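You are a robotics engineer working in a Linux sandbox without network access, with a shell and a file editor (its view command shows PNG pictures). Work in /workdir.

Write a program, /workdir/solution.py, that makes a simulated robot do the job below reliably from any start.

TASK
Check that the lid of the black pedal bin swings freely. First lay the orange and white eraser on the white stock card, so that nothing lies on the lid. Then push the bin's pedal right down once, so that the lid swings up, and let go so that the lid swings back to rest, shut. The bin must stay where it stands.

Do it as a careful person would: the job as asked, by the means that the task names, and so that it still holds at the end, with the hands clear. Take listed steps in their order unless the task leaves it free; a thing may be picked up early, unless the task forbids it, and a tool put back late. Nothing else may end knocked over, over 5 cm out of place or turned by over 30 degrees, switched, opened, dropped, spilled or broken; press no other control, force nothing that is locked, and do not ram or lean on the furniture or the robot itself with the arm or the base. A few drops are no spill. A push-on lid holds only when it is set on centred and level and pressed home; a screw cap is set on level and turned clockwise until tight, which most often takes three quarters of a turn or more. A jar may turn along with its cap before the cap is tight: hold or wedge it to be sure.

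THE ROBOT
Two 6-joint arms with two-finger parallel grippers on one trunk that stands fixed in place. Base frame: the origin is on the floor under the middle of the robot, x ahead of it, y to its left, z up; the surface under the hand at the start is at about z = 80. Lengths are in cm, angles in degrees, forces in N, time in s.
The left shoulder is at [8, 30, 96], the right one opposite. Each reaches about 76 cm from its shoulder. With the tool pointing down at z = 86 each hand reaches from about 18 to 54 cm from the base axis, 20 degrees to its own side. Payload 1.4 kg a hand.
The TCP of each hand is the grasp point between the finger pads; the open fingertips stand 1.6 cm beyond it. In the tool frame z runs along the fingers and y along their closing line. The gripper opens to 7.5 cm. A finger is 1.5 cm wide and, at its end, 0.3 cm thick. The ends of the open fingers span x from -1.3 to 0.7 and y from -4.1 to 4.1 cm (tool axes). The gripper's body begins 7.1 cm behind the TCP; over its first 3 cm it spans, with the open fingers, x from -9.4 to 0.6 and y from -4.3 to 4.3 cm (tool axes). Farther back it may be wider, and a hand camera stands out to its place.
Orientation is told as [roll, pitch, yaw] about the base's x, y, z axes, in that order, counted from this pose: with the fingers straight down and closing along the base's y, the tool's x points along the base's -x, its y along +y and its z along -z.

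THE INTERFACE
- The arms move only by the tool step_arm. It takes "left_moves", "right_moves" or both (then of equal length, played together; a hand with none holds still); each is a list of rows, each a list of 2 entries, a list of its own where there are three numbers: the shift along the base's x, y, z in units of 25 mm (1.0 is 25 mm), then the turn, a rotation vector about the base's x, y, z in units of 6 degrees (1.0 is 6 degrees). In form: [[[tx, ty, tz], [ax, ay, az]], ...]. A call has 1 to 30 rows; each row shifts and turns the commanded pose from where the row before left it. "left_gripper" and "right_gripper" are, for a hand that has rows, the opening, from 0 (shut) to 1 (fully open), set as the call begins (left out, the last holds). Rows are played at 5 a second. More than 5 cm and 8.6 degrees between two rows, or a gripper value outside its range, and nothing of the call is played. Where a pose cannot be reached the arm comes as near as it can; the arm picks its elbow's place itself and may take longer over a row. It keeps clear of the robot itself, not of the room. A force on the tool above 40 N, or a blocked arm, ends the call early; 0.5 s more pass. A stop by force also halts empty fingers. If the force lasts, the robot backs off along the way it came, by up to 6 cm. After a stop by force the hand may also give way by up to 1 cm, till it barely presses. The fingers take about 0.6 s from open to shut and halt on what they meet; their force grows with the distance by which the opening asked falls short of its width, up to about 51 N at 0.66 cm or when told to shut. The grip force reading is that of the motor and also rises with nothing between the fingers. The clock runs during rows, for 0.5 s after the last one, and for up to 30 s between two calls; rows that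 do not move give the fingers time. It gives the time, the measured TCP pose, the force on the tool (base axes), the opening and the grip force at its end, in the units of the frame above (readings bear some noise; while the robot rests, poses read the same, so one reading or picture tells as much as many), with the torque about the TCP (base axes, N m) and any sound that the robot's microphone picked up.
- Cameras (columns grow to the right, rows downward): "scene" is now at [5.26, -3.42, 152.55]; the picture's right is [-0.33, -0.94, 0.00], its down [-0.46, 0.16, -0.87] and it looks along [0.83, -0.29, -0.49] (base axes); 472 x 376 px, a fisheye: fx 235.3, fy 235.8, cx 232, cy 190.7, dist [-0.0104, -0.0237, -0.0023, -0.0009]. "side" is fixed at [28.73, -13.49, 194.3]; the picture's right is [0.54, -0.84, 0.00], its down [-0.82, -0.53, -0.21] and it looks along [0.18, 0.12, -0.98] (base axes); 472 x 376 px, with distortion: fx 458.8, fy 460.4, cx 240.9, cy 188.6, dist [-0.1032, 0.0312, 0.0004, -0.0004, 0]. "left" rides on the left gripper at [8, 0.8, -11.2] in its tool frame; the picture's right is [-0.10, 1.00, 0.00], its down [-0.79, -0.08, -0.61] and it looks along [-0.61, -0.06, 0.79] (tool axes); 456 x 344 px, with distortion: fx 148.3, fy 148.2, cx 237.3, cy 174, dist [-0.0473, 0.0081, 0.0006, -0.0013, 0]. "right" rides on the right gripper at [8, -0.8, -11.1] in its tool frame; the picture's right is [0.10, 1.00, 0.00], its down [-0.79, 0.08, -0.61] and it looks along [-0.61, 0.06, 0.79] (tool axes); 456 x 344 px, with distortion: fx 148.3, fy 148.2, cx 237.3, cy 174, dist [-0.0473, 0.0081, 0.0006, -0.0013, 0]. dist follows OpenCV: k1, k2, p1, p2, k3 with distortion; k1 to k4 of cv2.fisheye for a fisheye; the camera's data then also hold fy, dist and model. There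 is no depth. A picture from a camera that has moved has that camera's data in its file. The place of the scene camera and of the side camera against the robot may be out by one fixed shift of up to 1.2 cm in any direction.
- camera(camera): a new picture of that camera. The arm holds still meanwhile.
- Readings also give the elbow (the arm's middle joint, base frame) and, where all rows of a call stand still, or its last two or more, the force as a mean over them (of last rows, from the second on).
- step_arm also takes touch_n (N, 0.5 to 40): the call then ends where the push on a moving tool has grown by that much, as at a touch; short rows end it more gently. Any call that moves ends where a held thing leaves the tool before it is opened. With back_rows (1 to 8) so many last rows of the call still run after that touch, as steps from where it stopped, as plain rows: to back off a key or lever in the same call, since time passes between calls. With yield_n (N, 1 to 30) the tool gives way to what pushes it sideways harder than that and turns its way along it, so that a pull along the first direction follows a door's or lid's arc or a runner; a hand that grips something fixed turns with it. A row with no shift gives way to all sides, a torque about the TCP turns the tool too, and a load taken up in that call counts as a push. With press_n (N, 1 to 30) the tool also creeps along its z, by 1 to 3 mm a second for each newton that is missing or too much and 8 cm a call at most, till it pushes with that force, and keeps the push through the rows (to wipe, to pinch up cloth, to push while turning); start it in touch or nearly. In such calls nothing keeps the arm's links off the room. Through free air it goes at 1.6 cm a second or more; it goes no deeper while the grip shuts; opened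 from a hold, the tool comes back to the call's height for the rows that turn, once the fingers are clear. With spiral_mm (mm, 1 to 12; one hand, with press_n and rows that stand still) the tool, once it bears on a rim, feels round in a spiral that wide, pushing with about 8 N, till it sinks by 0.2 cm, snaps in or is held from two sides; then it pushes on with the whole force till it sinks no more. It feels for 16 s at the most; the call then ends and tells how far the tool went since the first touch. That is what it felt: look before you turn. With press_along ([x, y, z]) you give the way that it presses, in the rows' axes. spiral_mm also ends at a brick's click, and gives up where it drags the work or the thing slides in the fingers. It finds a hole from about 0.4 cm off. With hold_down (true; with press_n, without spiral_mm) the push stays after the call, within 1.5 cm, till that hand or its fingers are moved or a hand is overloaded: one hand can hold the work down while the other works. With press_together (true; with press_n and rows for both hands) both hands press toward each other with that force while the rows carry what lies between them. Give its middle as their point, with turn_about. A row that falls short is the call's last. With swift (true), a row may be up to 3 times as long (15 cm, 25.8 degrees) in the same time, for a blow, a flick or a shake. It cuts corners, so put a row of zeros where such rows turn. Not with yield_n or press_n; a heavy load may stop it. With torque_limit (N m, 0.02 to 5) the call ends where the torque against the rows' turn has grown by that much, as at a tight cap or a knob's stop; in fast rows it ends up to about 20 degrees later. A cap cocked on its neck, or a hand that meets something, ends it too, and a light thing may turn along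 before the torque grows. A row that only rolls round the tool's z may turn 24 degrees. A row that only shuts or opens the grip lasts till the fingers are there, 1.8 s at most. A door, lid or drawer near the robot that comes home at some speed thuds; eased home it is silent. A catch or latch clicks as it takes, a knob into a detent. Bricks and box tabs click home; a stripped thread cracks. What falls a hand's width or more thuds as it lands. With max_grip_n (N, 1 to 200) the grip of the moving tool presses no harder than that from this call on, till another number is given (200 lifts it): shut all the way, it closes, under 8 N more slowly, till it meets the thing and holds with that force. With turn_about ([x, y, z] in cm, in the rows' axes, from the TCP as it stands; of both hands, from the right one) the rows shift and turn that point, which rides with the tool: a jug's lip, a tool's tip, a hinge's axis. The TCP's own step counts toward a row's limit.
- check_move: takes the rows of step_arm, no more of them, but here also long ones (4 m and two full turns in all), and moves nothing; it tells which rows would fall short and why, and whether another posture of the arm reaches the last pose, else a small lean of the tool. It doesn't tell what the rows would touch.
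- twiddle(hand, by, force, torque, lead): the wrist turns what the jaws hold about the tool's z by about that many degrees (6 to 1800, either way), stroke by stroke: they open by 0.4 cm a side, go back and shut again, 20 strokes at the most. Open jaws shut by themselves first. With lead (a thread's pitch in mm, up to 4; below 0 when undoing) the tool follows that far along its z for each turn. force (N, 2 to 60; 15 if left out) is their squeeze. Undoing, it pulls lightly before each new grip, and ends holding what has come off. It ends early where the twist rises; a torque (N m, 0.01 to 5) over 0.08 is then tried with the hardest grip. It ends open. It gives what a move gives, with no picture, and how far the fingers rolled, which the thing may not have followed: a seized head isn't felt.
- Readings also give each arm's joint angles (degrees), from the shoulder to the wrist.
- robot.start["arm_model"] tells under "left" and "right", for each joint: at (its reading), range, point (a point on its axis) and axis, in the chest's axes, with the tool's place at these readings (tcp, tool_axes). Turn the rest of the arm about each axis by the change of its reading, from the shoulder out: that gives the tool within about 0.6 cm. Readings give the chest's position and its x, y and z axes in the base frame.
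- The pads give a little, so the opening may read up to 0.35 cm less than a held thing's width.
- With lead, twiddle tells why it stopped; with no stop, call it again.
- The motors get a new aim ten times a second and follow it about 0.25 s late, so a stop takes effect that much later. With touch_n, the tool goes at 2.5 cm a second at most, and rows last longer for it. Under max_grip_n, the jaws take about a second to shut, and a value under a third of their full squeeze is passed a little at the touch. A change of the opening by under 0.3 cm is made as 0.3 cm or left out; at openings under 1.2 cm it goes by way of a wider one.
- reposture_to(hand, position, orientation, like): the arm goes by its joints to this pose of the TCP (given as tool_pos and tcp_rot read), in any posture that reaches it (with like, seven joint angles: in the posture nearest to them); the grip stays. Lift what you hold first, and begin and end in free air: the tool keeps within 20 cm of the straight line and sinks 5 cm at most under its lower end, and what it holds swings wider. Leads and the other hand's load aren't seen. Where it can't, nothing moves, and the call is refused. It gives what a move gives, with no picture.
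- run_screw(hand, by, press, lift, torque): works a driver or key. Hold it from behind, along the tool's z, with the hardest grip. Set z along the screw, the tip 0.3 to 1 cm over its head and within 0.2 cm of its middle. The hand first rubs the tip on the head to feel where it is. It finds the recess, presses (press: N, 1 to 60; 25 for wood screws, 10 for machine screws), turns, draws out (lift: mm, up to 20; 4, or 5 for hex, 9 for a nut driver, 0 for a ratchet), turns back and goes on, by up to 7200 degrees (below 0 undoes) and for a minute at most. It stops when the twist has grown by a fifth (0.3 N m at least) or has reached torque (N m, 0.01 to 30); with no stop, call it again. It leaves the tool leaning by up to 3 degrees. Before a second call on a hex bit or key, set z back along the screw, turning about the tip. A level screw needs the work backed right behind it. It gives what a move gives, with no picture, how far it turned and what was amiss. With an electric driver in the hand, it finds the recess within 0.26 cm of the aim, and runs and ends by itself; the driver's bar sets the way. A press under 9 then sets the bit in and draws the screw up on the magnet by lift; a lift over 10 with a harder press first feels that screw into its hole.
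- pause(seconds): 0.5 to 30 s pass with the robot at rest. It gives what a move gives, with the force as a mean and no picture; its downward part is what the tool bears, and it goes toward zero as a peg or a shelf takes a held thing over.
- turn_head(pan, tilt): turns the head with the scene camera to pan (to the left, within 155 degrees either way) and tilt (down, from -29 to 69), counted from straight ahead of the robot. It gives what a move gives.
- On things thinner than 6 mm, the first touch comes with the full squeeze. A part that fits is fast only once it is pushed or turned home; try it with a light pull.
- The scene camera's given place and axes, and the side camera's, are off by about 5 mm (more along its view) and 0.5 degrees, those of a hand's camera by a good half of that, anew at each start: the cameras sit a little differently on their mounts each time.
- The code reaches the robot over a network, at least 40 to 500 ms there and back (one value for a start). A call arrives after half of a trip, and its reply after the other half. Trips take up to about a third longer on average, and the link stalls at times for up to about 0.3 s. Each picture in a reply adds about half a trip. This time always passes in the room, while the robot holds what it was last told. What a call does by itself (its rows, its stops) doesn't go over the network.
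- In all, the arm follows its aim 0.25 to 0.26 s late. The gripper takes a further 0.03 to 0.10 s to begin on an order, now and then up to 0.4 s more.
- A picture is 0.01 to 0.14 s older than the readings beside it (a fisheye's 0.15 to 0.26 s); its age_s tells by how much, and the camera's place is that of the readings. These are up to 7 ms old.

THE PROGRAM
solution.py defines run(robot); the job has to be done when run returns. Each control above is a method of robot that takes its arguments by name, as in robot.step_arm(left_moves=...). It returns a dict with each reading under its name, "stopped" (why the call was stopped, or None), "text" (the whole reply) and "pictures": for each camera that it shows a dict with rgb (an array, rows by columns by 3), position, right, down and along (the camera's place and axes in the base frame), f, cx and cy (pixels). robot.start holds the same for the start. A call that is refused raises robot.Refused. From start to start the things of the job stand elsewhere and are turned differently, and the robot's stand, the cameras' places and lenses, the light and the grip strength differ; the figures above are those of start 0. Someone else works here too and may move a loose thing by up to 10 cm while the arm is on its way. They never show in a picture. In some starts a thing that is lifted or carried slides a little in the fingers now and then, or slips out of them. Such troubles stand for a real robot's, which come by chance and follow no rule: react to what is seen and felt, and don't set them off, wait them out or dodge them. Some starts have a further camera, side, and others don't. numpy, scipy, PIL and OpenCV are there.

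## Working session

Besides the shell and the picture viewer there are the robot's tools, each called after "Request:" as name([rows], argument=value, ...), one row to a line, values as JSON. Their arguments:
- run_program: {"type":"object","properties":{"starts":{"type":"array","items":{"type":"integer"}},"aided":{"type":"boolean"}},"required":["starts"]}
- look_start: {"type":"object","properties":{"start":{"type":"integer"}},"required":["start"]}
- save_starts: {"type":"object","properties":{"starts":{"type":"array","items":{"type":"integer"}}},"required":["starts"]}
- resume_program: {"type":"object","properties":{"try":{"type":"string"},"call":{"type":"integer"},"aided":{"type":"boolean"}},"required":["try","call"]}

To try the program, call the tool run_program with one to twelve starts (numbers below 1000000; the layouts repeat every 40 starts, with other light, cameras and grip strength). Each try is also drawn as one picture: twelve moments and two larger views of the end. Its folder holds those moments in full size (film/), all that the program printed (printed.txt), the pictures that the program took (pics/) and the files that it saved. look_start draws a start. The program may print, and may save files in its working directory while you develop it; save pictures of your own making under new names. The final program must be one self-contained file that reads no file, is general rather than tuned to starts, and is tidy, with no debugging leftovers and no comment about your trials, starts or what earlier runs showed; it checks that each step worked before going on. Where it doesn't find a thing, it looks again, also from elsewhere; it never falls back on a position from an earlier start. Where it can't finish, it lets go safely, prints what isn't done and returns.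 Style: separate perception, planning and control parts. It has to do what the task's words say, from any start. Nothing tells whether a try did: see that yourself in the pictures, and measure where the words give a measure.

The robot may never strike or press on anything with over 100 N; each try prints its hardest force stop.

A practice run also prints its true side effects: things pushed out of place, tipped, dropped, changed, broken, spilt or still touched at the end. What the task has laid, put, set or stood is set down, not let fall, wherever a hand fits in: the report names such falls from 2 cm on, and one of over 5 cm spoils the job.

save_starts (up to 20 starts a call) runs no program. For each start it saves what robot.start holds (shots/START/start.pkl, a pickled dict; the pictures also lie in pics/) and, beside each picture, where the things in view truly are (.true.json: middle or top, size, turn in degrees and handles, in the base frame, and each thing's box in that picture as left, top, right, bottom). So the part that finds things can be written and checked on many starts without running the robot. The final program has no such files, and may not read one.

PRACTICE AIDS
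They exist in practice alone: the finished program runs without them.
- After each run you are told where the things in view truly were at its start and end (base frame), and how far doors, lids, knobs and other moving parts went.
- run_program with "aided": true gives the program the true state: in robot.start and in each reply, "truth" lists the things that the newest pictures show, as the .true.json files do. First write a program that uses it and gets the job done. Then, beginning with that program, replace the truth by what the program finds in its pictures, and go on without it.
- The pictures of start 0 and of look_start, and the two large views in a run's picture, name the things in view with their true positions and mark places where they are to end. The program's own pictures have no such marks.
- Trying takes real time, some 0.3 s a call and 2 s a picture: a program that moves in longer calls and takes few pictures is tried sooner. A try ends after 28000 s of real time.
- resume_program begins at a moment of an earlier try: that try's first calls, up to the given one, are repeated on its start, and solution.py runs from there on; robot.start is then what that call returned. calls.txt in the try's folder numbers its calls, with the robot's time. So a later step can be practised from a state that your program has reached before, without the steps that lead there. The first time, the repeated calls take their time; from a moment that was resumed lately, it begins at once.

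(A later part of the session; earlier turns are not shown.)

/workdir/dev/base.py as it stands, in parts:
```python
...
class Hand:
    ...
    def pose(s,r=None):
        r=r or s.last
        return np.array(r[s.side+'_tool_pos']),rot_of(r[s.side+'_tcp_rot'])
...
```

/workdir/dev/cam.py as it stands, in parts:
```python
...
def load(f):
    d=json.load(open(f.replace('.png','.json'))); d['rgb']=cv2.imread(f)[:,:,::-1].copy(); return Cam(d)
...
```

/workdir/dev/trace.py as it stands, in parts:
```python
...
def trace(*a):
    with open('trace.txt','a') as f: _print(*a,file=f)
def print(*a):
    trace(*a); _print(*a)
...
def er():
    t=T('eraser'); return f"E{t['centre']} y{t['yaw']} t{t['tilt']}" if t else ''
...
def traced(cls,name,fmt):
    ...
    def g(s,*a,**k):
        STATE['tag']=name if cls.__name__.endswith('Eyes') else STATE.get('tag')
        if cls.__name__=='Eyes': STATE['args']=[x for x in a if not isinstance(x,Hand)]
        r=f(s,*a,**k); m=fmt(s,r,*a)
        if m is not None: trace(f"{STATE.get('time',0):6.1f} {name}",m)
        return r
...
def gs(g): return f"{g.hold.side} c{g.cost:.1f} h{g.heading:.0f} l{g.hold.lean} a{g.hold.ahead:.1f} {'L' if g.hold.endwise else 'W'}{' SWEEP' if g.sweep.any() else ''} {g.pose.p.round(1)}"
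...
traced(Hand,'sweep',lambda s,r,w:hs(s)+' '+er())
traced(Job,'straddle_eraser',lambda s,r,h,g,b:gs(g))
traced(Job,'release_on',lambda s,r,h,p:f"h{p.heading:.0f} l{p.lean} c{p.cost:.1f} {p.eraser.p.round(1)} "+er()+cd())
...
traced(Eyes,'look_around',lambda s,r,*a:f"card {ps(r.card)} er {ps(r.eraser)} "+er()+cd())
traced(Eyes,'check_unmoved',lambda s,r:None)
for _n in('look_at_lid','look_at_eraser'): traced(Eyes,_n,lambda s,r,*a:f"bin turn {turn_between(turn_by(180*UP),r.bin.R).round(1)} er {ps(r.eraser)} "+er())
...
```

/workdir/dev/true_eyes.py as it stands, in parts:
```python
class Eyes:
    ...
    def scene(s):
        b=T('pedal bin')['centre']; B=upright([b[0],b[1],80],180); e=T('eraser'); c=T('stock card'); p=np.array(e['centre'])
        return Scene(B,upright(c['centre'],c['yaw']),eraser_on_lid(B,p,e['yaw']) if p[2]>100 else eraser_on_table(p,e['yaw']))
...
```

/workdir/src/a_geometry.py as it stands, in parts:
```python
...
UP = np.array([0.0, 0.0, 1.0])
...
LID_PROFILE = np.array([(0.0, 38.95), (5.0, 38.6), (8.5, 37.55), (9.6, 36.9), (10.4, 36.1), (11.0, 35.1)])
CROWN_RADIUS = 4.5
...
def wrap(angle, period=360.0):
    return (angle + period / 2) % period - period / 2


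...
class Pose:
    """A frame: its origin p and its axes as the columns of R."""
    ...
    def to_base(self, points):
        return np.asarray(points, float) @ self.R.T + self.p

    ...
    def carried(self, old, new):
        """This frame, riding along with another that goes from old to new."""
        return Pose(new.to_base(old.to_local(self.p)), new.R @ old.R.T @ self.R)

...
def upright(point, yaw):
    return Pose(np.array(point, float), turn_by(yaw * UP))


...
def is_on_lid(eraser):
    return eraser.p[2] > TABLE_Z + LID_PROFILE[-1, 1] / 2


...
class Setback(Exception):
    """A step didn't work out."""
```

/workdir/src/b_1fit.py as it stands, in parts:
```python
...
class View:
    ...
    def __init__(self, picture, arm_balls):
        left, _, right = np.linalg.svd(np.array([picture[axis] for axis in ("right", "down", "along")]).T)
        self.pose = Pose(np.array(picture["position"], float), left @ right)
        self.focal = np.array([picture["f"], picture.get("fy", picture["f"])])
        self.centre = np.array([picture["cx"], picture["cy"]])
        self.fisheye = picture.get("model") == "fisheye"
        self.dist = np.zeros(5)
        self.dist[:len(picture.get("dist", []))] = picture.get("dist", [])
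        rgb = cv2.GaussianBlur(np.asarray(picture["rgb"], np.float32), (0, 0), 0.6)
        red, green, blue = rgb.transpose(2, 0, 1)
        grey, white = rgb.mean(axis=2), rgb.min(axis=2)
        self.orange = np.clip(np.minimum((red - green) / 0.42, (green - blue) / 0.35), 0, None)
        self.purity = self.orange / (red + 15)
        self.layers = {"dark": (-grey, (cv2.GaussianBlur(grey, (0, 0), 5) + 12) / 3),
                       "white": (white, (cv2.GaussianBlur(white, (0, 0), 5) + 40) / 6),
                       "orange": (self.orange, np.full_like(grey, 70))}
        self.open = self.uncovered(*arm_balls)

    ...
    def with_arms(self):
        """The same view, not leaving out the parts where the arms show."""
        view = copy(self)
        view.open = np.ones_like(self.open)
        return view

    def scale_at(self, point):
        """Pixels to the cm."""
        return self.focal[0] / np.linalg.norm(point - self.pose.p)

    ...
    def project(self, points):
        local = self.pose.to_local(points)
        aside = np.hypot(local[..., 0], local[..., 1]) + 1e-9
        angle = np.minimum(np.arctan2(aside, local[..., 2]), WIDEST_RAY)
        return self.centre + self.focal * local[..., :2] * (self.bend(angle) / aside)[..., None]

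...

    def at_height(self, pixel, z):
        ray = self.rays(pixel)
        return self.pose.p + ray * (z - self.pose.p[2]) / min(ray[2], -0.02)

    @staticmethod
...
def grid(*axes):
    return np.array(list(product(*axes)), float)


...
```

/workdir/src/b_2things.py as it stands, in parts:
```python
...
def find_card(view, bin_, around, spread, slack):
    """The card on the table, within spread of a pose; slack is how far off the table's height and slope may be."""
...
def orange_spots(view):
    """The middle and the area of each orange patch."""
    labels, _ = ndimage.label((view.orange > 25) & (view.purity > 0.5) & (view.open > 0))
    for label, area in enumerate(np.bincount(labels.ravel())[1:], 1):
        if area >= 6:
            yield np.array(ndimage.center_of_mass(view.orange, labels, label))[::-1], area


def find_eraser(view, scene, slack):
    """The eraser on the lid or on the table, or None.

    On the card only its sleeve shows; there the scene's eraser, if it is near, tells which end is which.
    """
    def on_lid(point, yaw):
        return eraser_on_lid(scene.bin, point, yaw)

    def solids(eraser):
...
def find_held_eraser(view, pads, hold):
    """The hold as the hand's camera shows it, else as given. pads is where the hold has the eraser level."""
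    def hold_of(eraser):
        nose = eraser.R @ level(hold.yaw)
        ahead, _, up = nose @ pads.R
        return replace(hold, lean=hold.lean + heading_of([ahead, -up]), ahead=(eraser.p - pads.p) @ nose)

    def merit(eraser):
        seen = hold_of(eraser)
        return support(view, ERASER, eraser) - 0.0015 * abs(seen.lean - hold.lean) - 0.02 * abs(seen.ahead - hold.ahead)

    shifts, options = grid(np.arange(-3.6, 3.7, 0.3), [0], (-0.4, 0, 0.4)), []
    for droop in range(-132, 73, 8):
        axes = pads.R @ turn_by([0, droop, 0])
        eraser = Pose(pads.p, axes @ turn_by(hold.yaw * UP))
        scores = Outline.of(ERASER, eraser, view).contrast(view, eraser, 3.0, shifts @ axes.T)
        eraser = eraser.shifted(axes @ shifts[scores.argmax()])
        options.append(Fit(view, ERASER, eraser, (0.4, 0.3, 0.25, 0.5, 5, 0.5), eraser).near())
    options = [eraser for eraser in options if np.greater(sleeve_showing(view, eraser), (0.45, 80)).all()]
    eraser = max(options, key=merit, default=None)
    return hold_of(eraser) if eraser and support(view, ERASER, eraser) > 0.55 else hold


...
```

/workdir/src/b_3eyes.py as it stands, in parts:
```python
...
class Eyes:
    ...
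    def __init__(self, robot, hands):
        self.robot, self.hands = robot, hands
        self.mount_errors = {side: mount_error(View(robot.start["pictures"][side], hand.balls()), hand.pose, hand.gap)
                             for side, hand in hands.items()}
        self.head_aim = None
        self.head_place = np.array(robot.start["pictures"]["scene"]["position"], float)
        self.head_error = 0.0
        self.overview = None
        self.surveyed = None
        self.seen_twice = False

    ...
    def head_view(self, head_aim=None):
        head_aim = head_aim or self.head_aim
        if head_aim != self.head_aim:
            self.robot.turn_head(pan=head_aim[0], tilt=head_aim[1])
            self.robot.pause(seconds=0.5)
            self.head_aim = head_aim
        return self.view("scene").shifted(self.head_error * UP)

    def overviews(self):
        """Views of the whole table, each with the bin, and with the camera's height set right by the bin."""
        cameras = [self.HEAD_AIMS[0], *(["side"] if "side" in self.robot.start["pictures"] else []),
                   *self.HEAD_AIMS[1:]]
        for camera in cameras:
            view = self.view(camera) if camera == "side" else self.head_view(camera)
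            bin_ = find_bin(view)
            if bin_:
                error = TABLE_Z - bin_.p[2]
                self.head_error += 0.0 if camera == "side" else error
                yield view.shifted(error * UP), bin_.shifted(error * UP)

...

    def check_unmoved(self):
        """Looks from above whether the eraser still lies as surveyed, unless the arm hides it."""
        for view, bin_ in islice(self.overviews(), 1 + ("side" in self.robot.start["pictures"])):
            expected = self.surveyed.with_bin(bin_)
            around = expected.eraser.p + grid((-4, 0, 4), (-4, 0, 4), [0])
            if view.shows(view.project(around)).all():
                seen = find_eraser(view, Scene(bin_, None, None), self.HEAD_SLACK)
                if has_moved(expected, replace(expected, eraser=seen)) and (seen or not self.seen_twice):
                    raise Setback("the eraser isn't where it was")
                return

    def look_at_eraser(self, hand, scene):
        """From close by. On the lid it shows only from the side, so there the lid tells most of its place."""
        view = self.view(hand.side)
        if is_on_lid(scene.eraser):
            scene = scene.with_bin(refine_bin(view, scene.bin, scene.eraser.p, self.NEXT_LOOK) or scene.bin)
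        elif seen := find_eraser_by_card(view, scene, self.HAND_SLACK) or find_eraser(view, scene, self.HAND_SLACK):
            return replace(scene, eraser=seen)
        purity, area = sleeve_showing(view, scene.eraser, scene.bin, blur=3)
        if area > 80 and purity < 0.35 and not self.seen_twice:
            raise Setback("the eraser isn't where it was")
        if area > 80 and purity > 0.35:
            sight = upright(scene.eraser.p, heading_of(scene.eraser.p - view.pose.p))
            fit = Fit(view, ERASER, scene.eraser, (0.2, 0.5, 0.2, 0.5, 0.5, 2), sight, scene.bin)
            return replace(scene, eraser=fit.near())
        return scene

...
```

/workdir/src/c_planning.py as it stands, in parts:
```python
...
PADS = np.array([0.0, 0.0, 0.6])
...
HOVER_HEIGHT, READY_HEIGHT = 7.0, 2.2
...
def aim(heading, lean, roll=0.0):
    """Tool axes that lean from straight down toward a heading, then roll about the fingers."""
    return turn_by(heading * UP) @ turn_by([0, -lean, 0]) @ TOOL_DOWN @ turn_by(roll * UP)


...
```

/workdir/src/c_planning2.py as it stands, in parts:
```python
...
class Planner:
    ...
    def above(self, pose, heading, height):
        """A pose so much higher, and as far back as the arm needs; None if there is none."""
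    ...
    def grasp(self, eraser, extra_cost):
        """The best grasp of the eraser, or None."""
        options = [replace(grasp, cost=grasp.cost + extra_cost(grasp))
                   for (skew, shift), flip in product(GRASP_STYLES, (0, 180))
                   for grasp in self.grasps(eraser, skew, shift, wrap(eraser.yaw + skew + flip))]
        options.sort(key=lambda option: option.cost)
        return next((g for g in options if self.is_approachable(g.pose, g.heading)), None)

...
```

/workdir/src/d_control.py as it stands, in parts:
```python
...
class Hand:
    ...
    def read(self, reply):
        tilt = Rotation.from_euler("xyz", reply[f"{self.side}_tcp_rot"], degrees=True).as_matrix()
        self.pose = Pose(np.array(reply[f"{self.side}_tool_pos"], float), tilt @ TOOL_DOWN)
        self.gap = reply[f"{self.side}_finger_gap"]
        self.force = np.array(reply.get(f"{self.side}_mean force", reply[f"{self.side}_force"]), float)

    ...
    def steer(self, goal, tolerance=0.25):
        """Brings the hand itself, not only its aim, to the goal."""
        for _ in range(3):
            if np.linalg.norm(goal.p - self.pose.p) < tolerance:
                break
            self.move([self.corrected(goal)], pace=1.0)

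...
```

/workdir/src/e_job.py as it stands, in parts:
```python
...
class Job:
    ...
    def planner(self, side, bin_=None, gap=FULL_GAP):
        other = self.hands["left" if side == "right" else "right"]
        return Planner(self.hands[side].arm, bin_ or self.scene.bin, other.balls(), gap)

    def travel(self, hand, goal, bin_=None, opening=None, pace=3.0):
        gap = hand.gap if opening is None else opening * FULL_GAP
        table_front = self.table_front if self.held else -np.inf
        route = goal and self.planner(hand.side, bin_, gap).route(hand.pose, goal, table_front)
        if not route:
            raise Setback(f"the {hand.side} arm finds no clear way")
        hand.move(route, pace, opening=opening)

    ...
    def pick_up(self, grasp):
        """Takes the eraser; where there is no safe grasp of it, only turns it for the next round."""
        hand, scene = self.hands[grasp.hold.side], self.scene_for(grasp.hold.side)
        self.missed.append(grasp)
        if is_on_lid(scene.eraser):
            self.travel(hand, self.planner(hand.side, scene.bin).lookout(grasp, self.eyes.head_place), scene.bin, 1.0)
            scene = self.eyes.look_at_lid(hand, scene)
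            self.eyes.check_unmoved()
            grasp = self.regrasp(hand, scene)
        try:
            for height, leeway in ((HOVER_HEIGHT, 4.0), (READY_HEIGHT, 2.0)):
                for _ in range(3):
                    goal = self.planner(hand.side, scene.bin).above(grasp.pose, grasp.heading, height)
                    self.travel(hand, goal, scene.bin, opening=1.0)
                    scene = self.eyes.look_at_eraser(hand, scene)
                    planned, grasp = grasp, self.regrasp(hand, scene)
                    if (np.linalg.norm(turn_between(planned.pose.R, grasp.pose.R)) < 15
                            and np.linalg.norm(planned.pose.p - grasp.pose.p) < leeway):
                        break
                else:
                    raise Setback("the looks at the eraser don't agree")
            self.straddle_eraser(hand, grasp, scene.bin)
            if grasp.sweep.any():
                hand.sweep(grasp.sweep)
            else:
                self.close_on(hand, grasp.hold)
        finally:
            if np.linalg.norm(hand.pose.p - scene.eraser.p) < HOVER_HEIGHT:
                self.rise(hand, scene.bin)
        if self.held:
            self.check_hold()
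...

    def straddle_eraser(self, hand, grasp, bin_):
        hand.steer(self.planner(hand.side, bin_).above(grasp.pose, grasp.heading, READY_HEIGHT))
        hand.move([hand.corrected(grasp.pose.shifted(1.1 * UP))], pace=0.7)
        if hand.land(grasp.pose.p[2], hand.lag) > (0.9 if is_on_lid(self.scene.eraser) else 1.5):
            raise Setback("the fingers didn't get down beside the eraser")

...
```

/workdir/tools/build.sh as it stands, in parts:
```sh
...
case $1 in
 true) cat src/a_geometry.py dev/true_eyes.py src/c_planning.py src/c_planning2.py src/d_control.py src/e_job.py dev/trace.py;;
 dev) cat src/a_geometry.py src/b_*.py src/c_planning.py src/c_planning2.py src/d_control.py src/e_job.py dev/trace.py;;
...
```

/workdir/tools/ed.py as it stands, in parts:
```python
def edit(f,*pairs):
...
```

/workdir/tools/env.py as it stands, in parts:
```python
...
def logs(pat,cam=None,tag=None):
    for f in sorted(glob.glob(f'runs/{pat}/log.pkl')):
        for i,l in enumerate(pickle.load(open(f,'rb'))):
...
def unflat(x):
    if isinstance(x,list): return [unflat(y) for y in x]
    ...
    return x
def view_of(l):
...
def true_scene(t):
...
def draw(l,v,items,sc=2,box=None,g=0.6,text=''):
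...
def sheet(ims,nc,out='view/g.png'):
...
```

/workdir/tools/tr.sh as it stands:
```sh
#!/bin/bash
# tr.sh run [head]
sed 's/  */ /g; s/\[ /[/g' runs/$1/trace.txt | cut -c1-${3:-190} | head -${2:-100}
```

View /workdir/view/g.png

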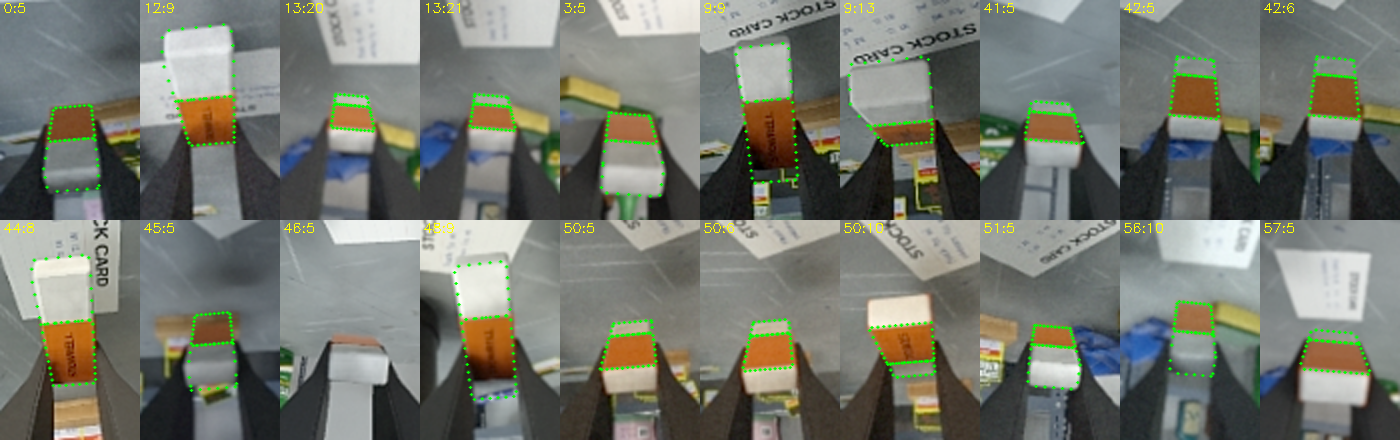

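```bash
cd /workdir && cat > tools/z4.py <<'E'
# true 'ahead' and tilt of holds against planned and seen
exec(open('tools/env.py').read())
import os
cache='/tmp/z4.pkl'; C=pickle.load(open(cache,'rb')) if os.path.exists(cache) else {}
R_=[]; last=None
for l in logs(sys.argv[1],tag=['look_at_card'],cam=['left','right']):
    sc,hold=unflat(l['args']); 
    if hold.endwise or hold.lean!=int(hold.lean): continue
    v=view_of(l); p,R,gap,_=l['hands'][l['cam']]; hp=Pose(p,R); pads=Pose(hp.to_base(PADS),hp.R@aim(0,hold.lean).T)
    S=true_scene(l['truth'])
    if l['id'] not in C: C[l['id']]=flat_=(lambda c:c and (c.p,c.R))(find_card(v,sc.bin,S.card,4,(1.0,2.5)))
    if C[l['id']] is None: continue
    c=Pose(*C[l['id']]); tc=S.card if abs(wrap(c.yaw-S.card.yaw))<90 else upright(S.card.p,S.card.yaw+180)
    E=Pose(np.array(l['truth']['eraser']['centre']),np.eye(3)).carried(tc,c).p
    h=find_held_eraser(v.with_arms(),pads,hold); lean=np.degrees(np.arccos(-R[2,2])); tt=l['truth']['eraser']['tilt']*(np.sign(h.lean-lean) or 1)
    ax=hp.R@aim(0,lean+tt).T; loc=(E-pads.p)@ax
    R_.append((hold.ahead-loc[0],h.ahead-loc[0],hold.lean-lean-tt,h.lean-lean-tt))
    if len(sys.argv)>2: print(l['id'][4:],'lean',hold.lean,'true',loc.round(1),'planned %.1f seen %.1f'%(hold.ahead,h.ahead),'tilt err exp %.0f seen %.0f'%R_[-1][2:])
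pickle.dump(C,open(cache,'wb')); R_=np.array(R_)
print('mean',R_.mean(0),'rms',np.sqrt((R_**2).mean(0)),'blend',[round(float(np.sqrt((((1-w)*R_[:,0]+w*R_[:,1])**2).mean())),2) for w in (0,.3,.5,.7,1)],'max',np.abs(R_).max(0))
E
python3 tools/z4.py '02[01]_*' v
```

```text
start0:5 lean 89 true [-0.  -0.1  0. ] planned 0.8 seen 0.7 tilt err exp 4 seen -0
start12:9 lean 30 true [-2.3  0.3 -0.9] planned -0.7 seen -2.3 tilt err exp -2 seen -1
start13:20 lean 80 true [ 2.4 -0.1  0.1] planned 2.0 seen 3.6 tilt err exp -4 seen -5
start3:5 lean 80 true [-1.1 -0.  -0. ] planned 0.1 seen -0.6 tilt err exp 4 seen 2
start9:9 lean 6 true [-1.2  0.  -0.6] planned -1.2 seen -1.2 tilt err exp 1 seen -20
start9:13 lean 42 true [-3.2 -0.2 -0.5] planned 0.1 seen -3.0 tilt err exp -8 seen -3
start41:5 lean 80 true [ 0.8 -0.2 -0.4] planned 0.1 seen 0.0 tilt err exp 4 seen 0
start42:5 lean 62 true [ 2.5 -0.2 -1.2] planned 1.7 seen 3.4 tilt err exp -30 seen 3
start44:8 lean 12 true [-1.4  0.2 -0.6] planned -1.1 seen -1.5 tilt err exp -2 seen -3
start45:5 lean 77 true [ 0.9  0.1 -0.3] planned 0.7 seen 2.3 tilt err exp 2 seen 14
start46:5 lean 68 true [-0.2  0.4 -0.4] planned 0.5 seen 0.5 tilt err exp 3 seen 3
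start48:9 lean 12 true [-1.6  0.  -0.5] planned -1.1 seen -1.3 tilt err exp 7 seen -20
start50:5 lean 77 true [ 1.1  0.1 -0.2] planned 0.7 seen 0.7 tilt err exp -2 seen 0
start50:10 lean 36 true [-1.  -0.  -0.5] planned -0.6 seen -0.9 tilt err exp -3 seen -3
start51:5 lean 80 true [ 1.   0.  -0.2] planned 0.7 seen 1.2 tilt err exp 3 seen 0
start56:10 lean 89 true [2.5 0.1 0.1] planned 1.4 seen 3.3 tilt err exp -3 seen -2
start57:5 lean 83 true [-1.2  0.1 -0.4] planned 2.0 seen -1.5 tilt err exp 7 seen -3
mean [ 0.49  0.34 -1.16 -2.21] rms [1.34 0.65 8.36 7.94] blend [1.34, 0.96, 0.75, 0.62, 0.65] max [ 3.32  1.36 30.2  20.34]
```

```bash
cd /workdir && sed -i 's/grid(np.arange(-3.6, 3.7, 0.3), \[0\], (-0.4, 0, 0.4))/grid(np.arange(-3.6, 3.7, 0.3), [0], (-1.0, -0.65, -0.3, 0.05))/' src/b_2things.py && python3 tools/z4.py '02[01]_*' v | cut -c1-100 && tools/tr.sh 021_start57 12 170; python3 - <<'E'
import pickle,numpy as np
np.set_printoptions(precision=1,suppress=True,linewidth=170)
for s in (57,42):
  for m in pickle.load(open(f'/workdir/runs/021_start{s}/moves.pkl','rb')):
    if 1.8<m['gap']<2.5 and m['er'] and m['t']<70: print(s,m['t'],(np.array(m['er']['centre'])-m['pose'][1])@m['pose'][2],m['er']['tilt'],round(np.degrees(np.arccos(-m['pose'][2][2,2]))),m['fn'][-3:])
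E
```

```text
start0:5 lean 89 true [-0.  -0.1  0. ] planned 0.8 seen 0.2 tilt err exp 4 seen -0
start12:9 lean 30 true [-2.3  0.3 -0.9] planned -0.7 seen -2.0 tilt err exp -2 seen -3
start13:20 lean 80 true [ 2.4 -0.1  0.1] planned 2.0 seen 2.9 tilt err exp -4 seen -6
start3:5 lean 80 true [-1.1 -0.  -0. ] planned 0.1 seen -0.7 tilt err exp 4 seen 2
start9:9 lean 6 true [-1.2  0.  -0.6] planned -1.2 seen -1.1 tilt err exp 1 seen -13
start9:13 lean 42 true [-3.2 -0.2 -0.5] planned 0.1 seen -3.0 tilt err exp -8 seen 4
start41:5 lean 80 true [ 0.8 -0.2 -0.4] planned 0.1 seen 0.9 tilt err exp 4 seen 2
start42:5 lean 62 true [ 2.5 -0.2 -1.2] planned 1.7 seen 2.9 tilt err exp -30 seen 2
start44:8 lean 12 true [-1.4  0.2 -0.6] planned -1.1 seen -1.3 tilt err exp -2 seen -3
start45:5 lean 77 true [ 0.9  0.1 -0.3] planned 0.7 seen 1.5 tilt err exp 2 seen 12
start46:5 lean 68 true [-0.2  0.4 -0.4] planned 0.5 seen 0.5 tilt err exp 3 seen 3
start48:9 lean 12 true [-1.6  0.  -0.5] planned -1.1 seen -1.2 tilt err exp 7 seen -15
start50:5 lean 77 true [ 1.1  0.1 -0.2] planned 0.7 seen 1.2 tilt err exp -2 seen 2
start50:10 lean 36 true [-1.  -0.  -0.5] planned -0.6 seen -1.6 tilt err exp -3 seen -2
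start51:5 lean 80 true [ 1.   0.  -0.2] planned 0.7 seen 1.5 tilt err exp 3 seen 1
start56:10 lean 89 true [2.5 0.1 0.1] planned 1.4 seen 3.5 tilt err exp -3 seen -2
start57:5 lean 83 true [-1.2  0.1 -0.4] planned 2.0 seen -0.2 tilt err exp 7 seen -1
mean [ 0.49  0.37 -1.16 -0.91] rms [1.34 0.52 8.36 6.19] blend [1.34, 1.0, 0.79, 0.62, 0.52] max [ 3
mounts {'left': [-0.16, 0.27, 0.03], 'right': [0.45, 0.03, 0.53]} True
 8.2 survey bin [59.3 -4.9 80. ] y-180 card [50.3 16. 80. ] y52 er [60.4 -3.2 119.4] y-139 E[60.8, -3.0, 119.4] y42.0 t4 C[51.1, 15.7] y52.0
 8.2 choose_grasp right c2.1 h41 l80 a2.0 W [58.8 -5.3 119.8] skew 0
 15.9 look_at_lid bin turn [-0. -0.8 0.4] er [61.6 -2.9 120.7] y-139 E[60.8, -3.0, 119.4] y42.0 t4
 20.1 look_at_eraser bin turn [-0.6 0.3 0.3] er [61.3 -3. 120.5] y-139 E[60.8, -3.0, 119.4] y42.0 t4
 23.1 look_at_eraser bin turn [-1.2 0.6 0.2] er [60.6 -3.2 120. ] y-139 E[58.3, -4.8, 119.5] y40.0 t4
 34.5 land 0.44 free -0.7 [58.92 -5.71 120.83] lag[0. -0.1 -0.2] F[-4. -2. -4.] gap 7.49 E[58.3, -4.8, 119.5] y40.0 t4
 34.5 straddle_eraser right c2.5 h41 l83 a2.0 W [59.3 -5.6 120.4]
 40.5 grip (0.0, 9) gap 2.15 E[59.0, -6.1, 119.5] y41.0 t4
 43.1 grip (0.0, 25) gap 2.11 E[59.0, -6.1, 119.5] y41.0 t4
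 45.7 rise gap 2.11 E[54.2, -10.2, 125.5] y41.0 t3
 51.7 look_at_card card [50.9 16.2 81.5] y52 tilt 31 a-1.5 E[40.4, 5.3, 91.3] y46.0 t34 C[51.1, 15.7] y52.0
57 45.7 [ 1.5 -0.1  0.4] 3 78 ['pick_up', 'rise', 'move']
57 51.7 [ 1.4 -0.5  0.3] 34 42 ['carry', 'travel', 'move']
57 56.1 [ 1.4 -1.1  0.6] 28 49 ['carry', 'travel', 'move']
57 57.8 [ 1.4 -1.   0.6] 29 48 ['set_down', 'release_on', 'move']
57 58.9 [ 1.4 -1.   0.5] 28 48 ['release_on', 'nudge', 'move']
57 63.2 [ 1.5 -1.   0.6] 28 48 ['set_down', 'release_on', 'move']
57 64.3 [ 1.4 -1.1  0.6] 25 49 ['land', 'nudge', 'move']
57 65.3 [ 1.4 -1.1  0.6] 25 49 ['land', 'nudge', 'move']
57 66.4 [ 1.4 -1.1  0.5] 24 49 ['land', 'nudge', 'move']
57 67.4 [ 1.4 -1.1  0.5] 23 50 ['land', 'nudge', 'move']
57 68.7 [ 1.4 -1.1  0.5] 24 50 ['land', 'nudge', 'move']
42 50.0 [0.7 0.8 1.7] 37 55 ['pick_up', 'rise', 'move']
42 56.4 [0.6 1.4 2.5] 50 42 ['carry', 'travel', 'move']
42 60.1 [0.6 1.6 2.4] 50 42 ['carry', 'travel', 'move']
42 63.7 [0.7 1.5 2.5] 56 36 ['carry', 'travel', 'move']
42 65.2 [0.7 1.5 2.5] 55 37 ['set_down', 'release_on', 'move']
42 66.3 [0.7 1.4 2.5] 56 36 ['release_on', 'nudge', 'move']
```

```bash
cd /workdir && python3 - <<'E'
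exec(open('tools/env.py').read())
ims=[]
for s in (54,55,50):
    l=next(logs(f'021_start{s}',cam=['scene'])); v=view_of(l)
    im=draw(l,v,[],sc=2,box=(100,130,340,330),g=0.8)
    for x in (15,20,25,30,35,40):
        for u in v.project(grid([x],np.arange(-40,41,4),[80])):
            cv2.circle(im,tuple(((u-[100,130])*2).astype(int).tolist()),1,(0,0,255) if x%10 else (0,255,0),-1)
    ims.append(im)
sheet(ims,3)
E
```

```text
(no output)
```

View /workdir/view/g.png

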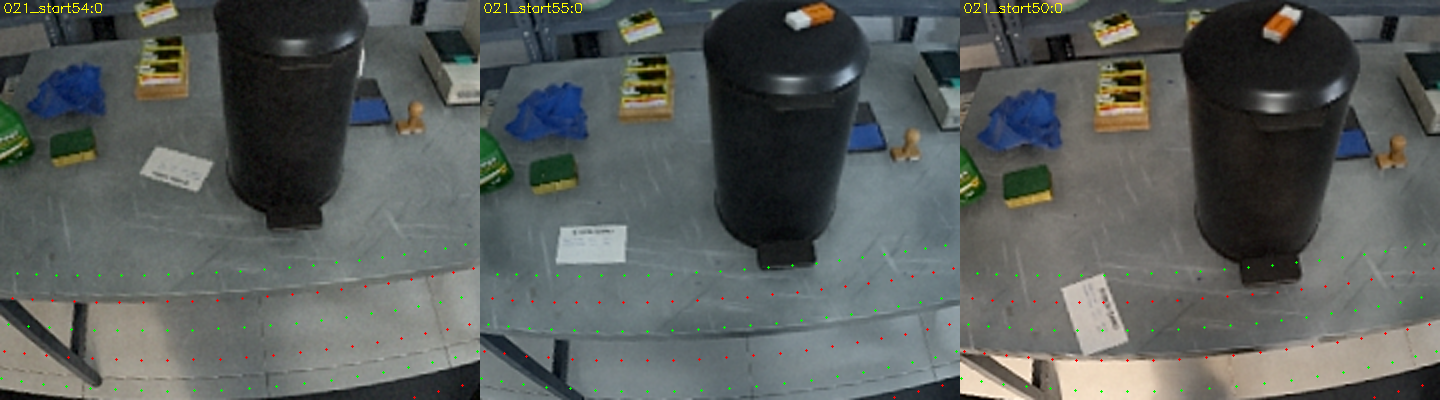

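```bash
cd /workdir && python3 - <<'E'
exec(open('tools/ed.py').read())
edit('src/b_1fit.py','''        self.purity = self.orange / (red + 15)
''','''        self.purity = self.orange / (red + 15)
        self.is_orange = (self.orange > 25) & (self.purity > 0.5)
''','''    def at_height(self, pixel, z):
        ray = self.rays(pixel)
        return self.pose.p + ray * (z - self.pose.p[2]) / min(ray[2], -0.02)
''','''    def at_height(self, pixels, z):
        rays = self.rays(pixels)
        return self.pose.p + rays * (z - self.pose.p[2]) / np.minimum(rays[..., 2:], -0.02)
''')
edit('src/b_2things.py','ndimage.label((view.orange > 25) & (view.purity > 0.5) & (view.open > 0))','ndimage.label(view.is_orange & (view.open > 0))',
'def find_eraser(view, scene','''def orange_on_lid(view, bin_):
    """A point for each orange pixel on the lid, and the area that such a pixel stands for."""
    top = bin_.to_base(LID_PROFILE[0, 1] * UP)
    points = view.at_height(np.argwhere(view.is_orange)[:, ::-1], top[2] + 1.0)
    return points[np.linalg.norm(points - top, axis=1) < CROWN_RADIUS + 4], view.scale_at(top) ** -2


def find_eraser(view, scene''')
edit('src/b_3eyes.py',('    def check_unmoved(self):','    def look_at_eraser'),'''    def orange_from_above(self):
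        views = [self.head_view(), *map(self.view, self.fixed_cameras)]
        return [orange_on_lid(view, self.surveyed.bin) for view in views]

    def check_unmoved(self, orange_before):
        """The arm may hide the eraser's place on the lid, but no orange may show anywhere else on it."""
        for (before, _), (now, pixel_area) in zip(orange_before, self.orange_from_above()):
            apart = np.linalg.norm(now[:, None] - before, axis=2).min(axis=1, initial=np.inf)
            if len(before) and (apart > 0.8).sum() * pixel_area > 0.5:
                raise Setback("the eraser isn't where it was")

''',
'''        cameras = [self.HEAD_AIMS[0], *(["side"] if "side" in self.robot.start["pictures"] else []),
                   *self.HEAD_AIMS[1:]]
        for camera in cameras:
            view = self.view(camera) if camera == "side" else self.head_view(camera)
''','''        for camera in (self.HEAD_AIMS[0], *self.fixed_cameras, *self.HEAD_AIMS[1:]):
            fixed = camera in self.fixed_cameras
            view = self.view(camera) if fixed else self.head_view(camera)
''','self.head_error += 0.0 if camera == "side" else error','self.head_error += 0.0 if fixed else error',
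'''        self.head_aim = None
''','''        self.fixed_cameras = ["side"] if "side" in robot.start["pictures"] else []
        self.head_aim = None
''')
edit('src/e_job.py','''        if is_on_lid(scene.eraser):
            self.travel(hand, self.planner(hand.side, scene.bin).lookout''','''        orange = self.eyes.orange_from_above() if is_on_lid(scene.eraser) else None
        if orange:
            self.travel(hand, self.planner(hand.side, scene.bin).lookout''',
'self.eyes.check_unmoved()','self.eyes.check_unmoved(orange)',
'''            self.straddle_eraser(hand, grasp, scene.bin)
''','''            hand.steer(self.planner(hand.side, scene.bin).above(grasp.pose, grasp.heading, READY_HEIGHT))
            if orange:
                self.eyes.check_unmoved(orange)
            self.straddle_eraser(hand, grasp)
''',
'''    def straddle_eraser(self, hand, grasp, bin_):
        hand.steer(self.planner(hand.side, bin_).above(grasp.pose, grasp.heading, READY_HEIGHT))
''','''    def straddle_eraser(self, hand, grasp):
''')
edit('dev/trace.py',"lambda s,r,h,g,b:gs(g))","lambda s,r,h,g:gs(g))",
"traced(Eyes,'check_unmoved',lambda s,r:None)","""def _o(s,r):
    b=STATE.get('orange0') or r
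    if traceback.extract_stack()[-3].name!='check_unmoved': STATE['orange0']=b=r
    return ' '.join(f"{len(n)*a:.1f}/{(np.linalg.norm(n[:,None]-o,axis=2).min(1,initial=99)>0.8).sum()*a:.1f}" for (o,_),(n,a) in zip(b,r))+' '+er()
traced(Eyes,'orange_from_above',_o)""",
"STATE['args']=[x for x in a if not isinstance(x,Hand)]","STATE['args']=[x for x in a if not isinstance(x,Hand)]")
E
tools/build.sh dev
```

```text
(no output)
```

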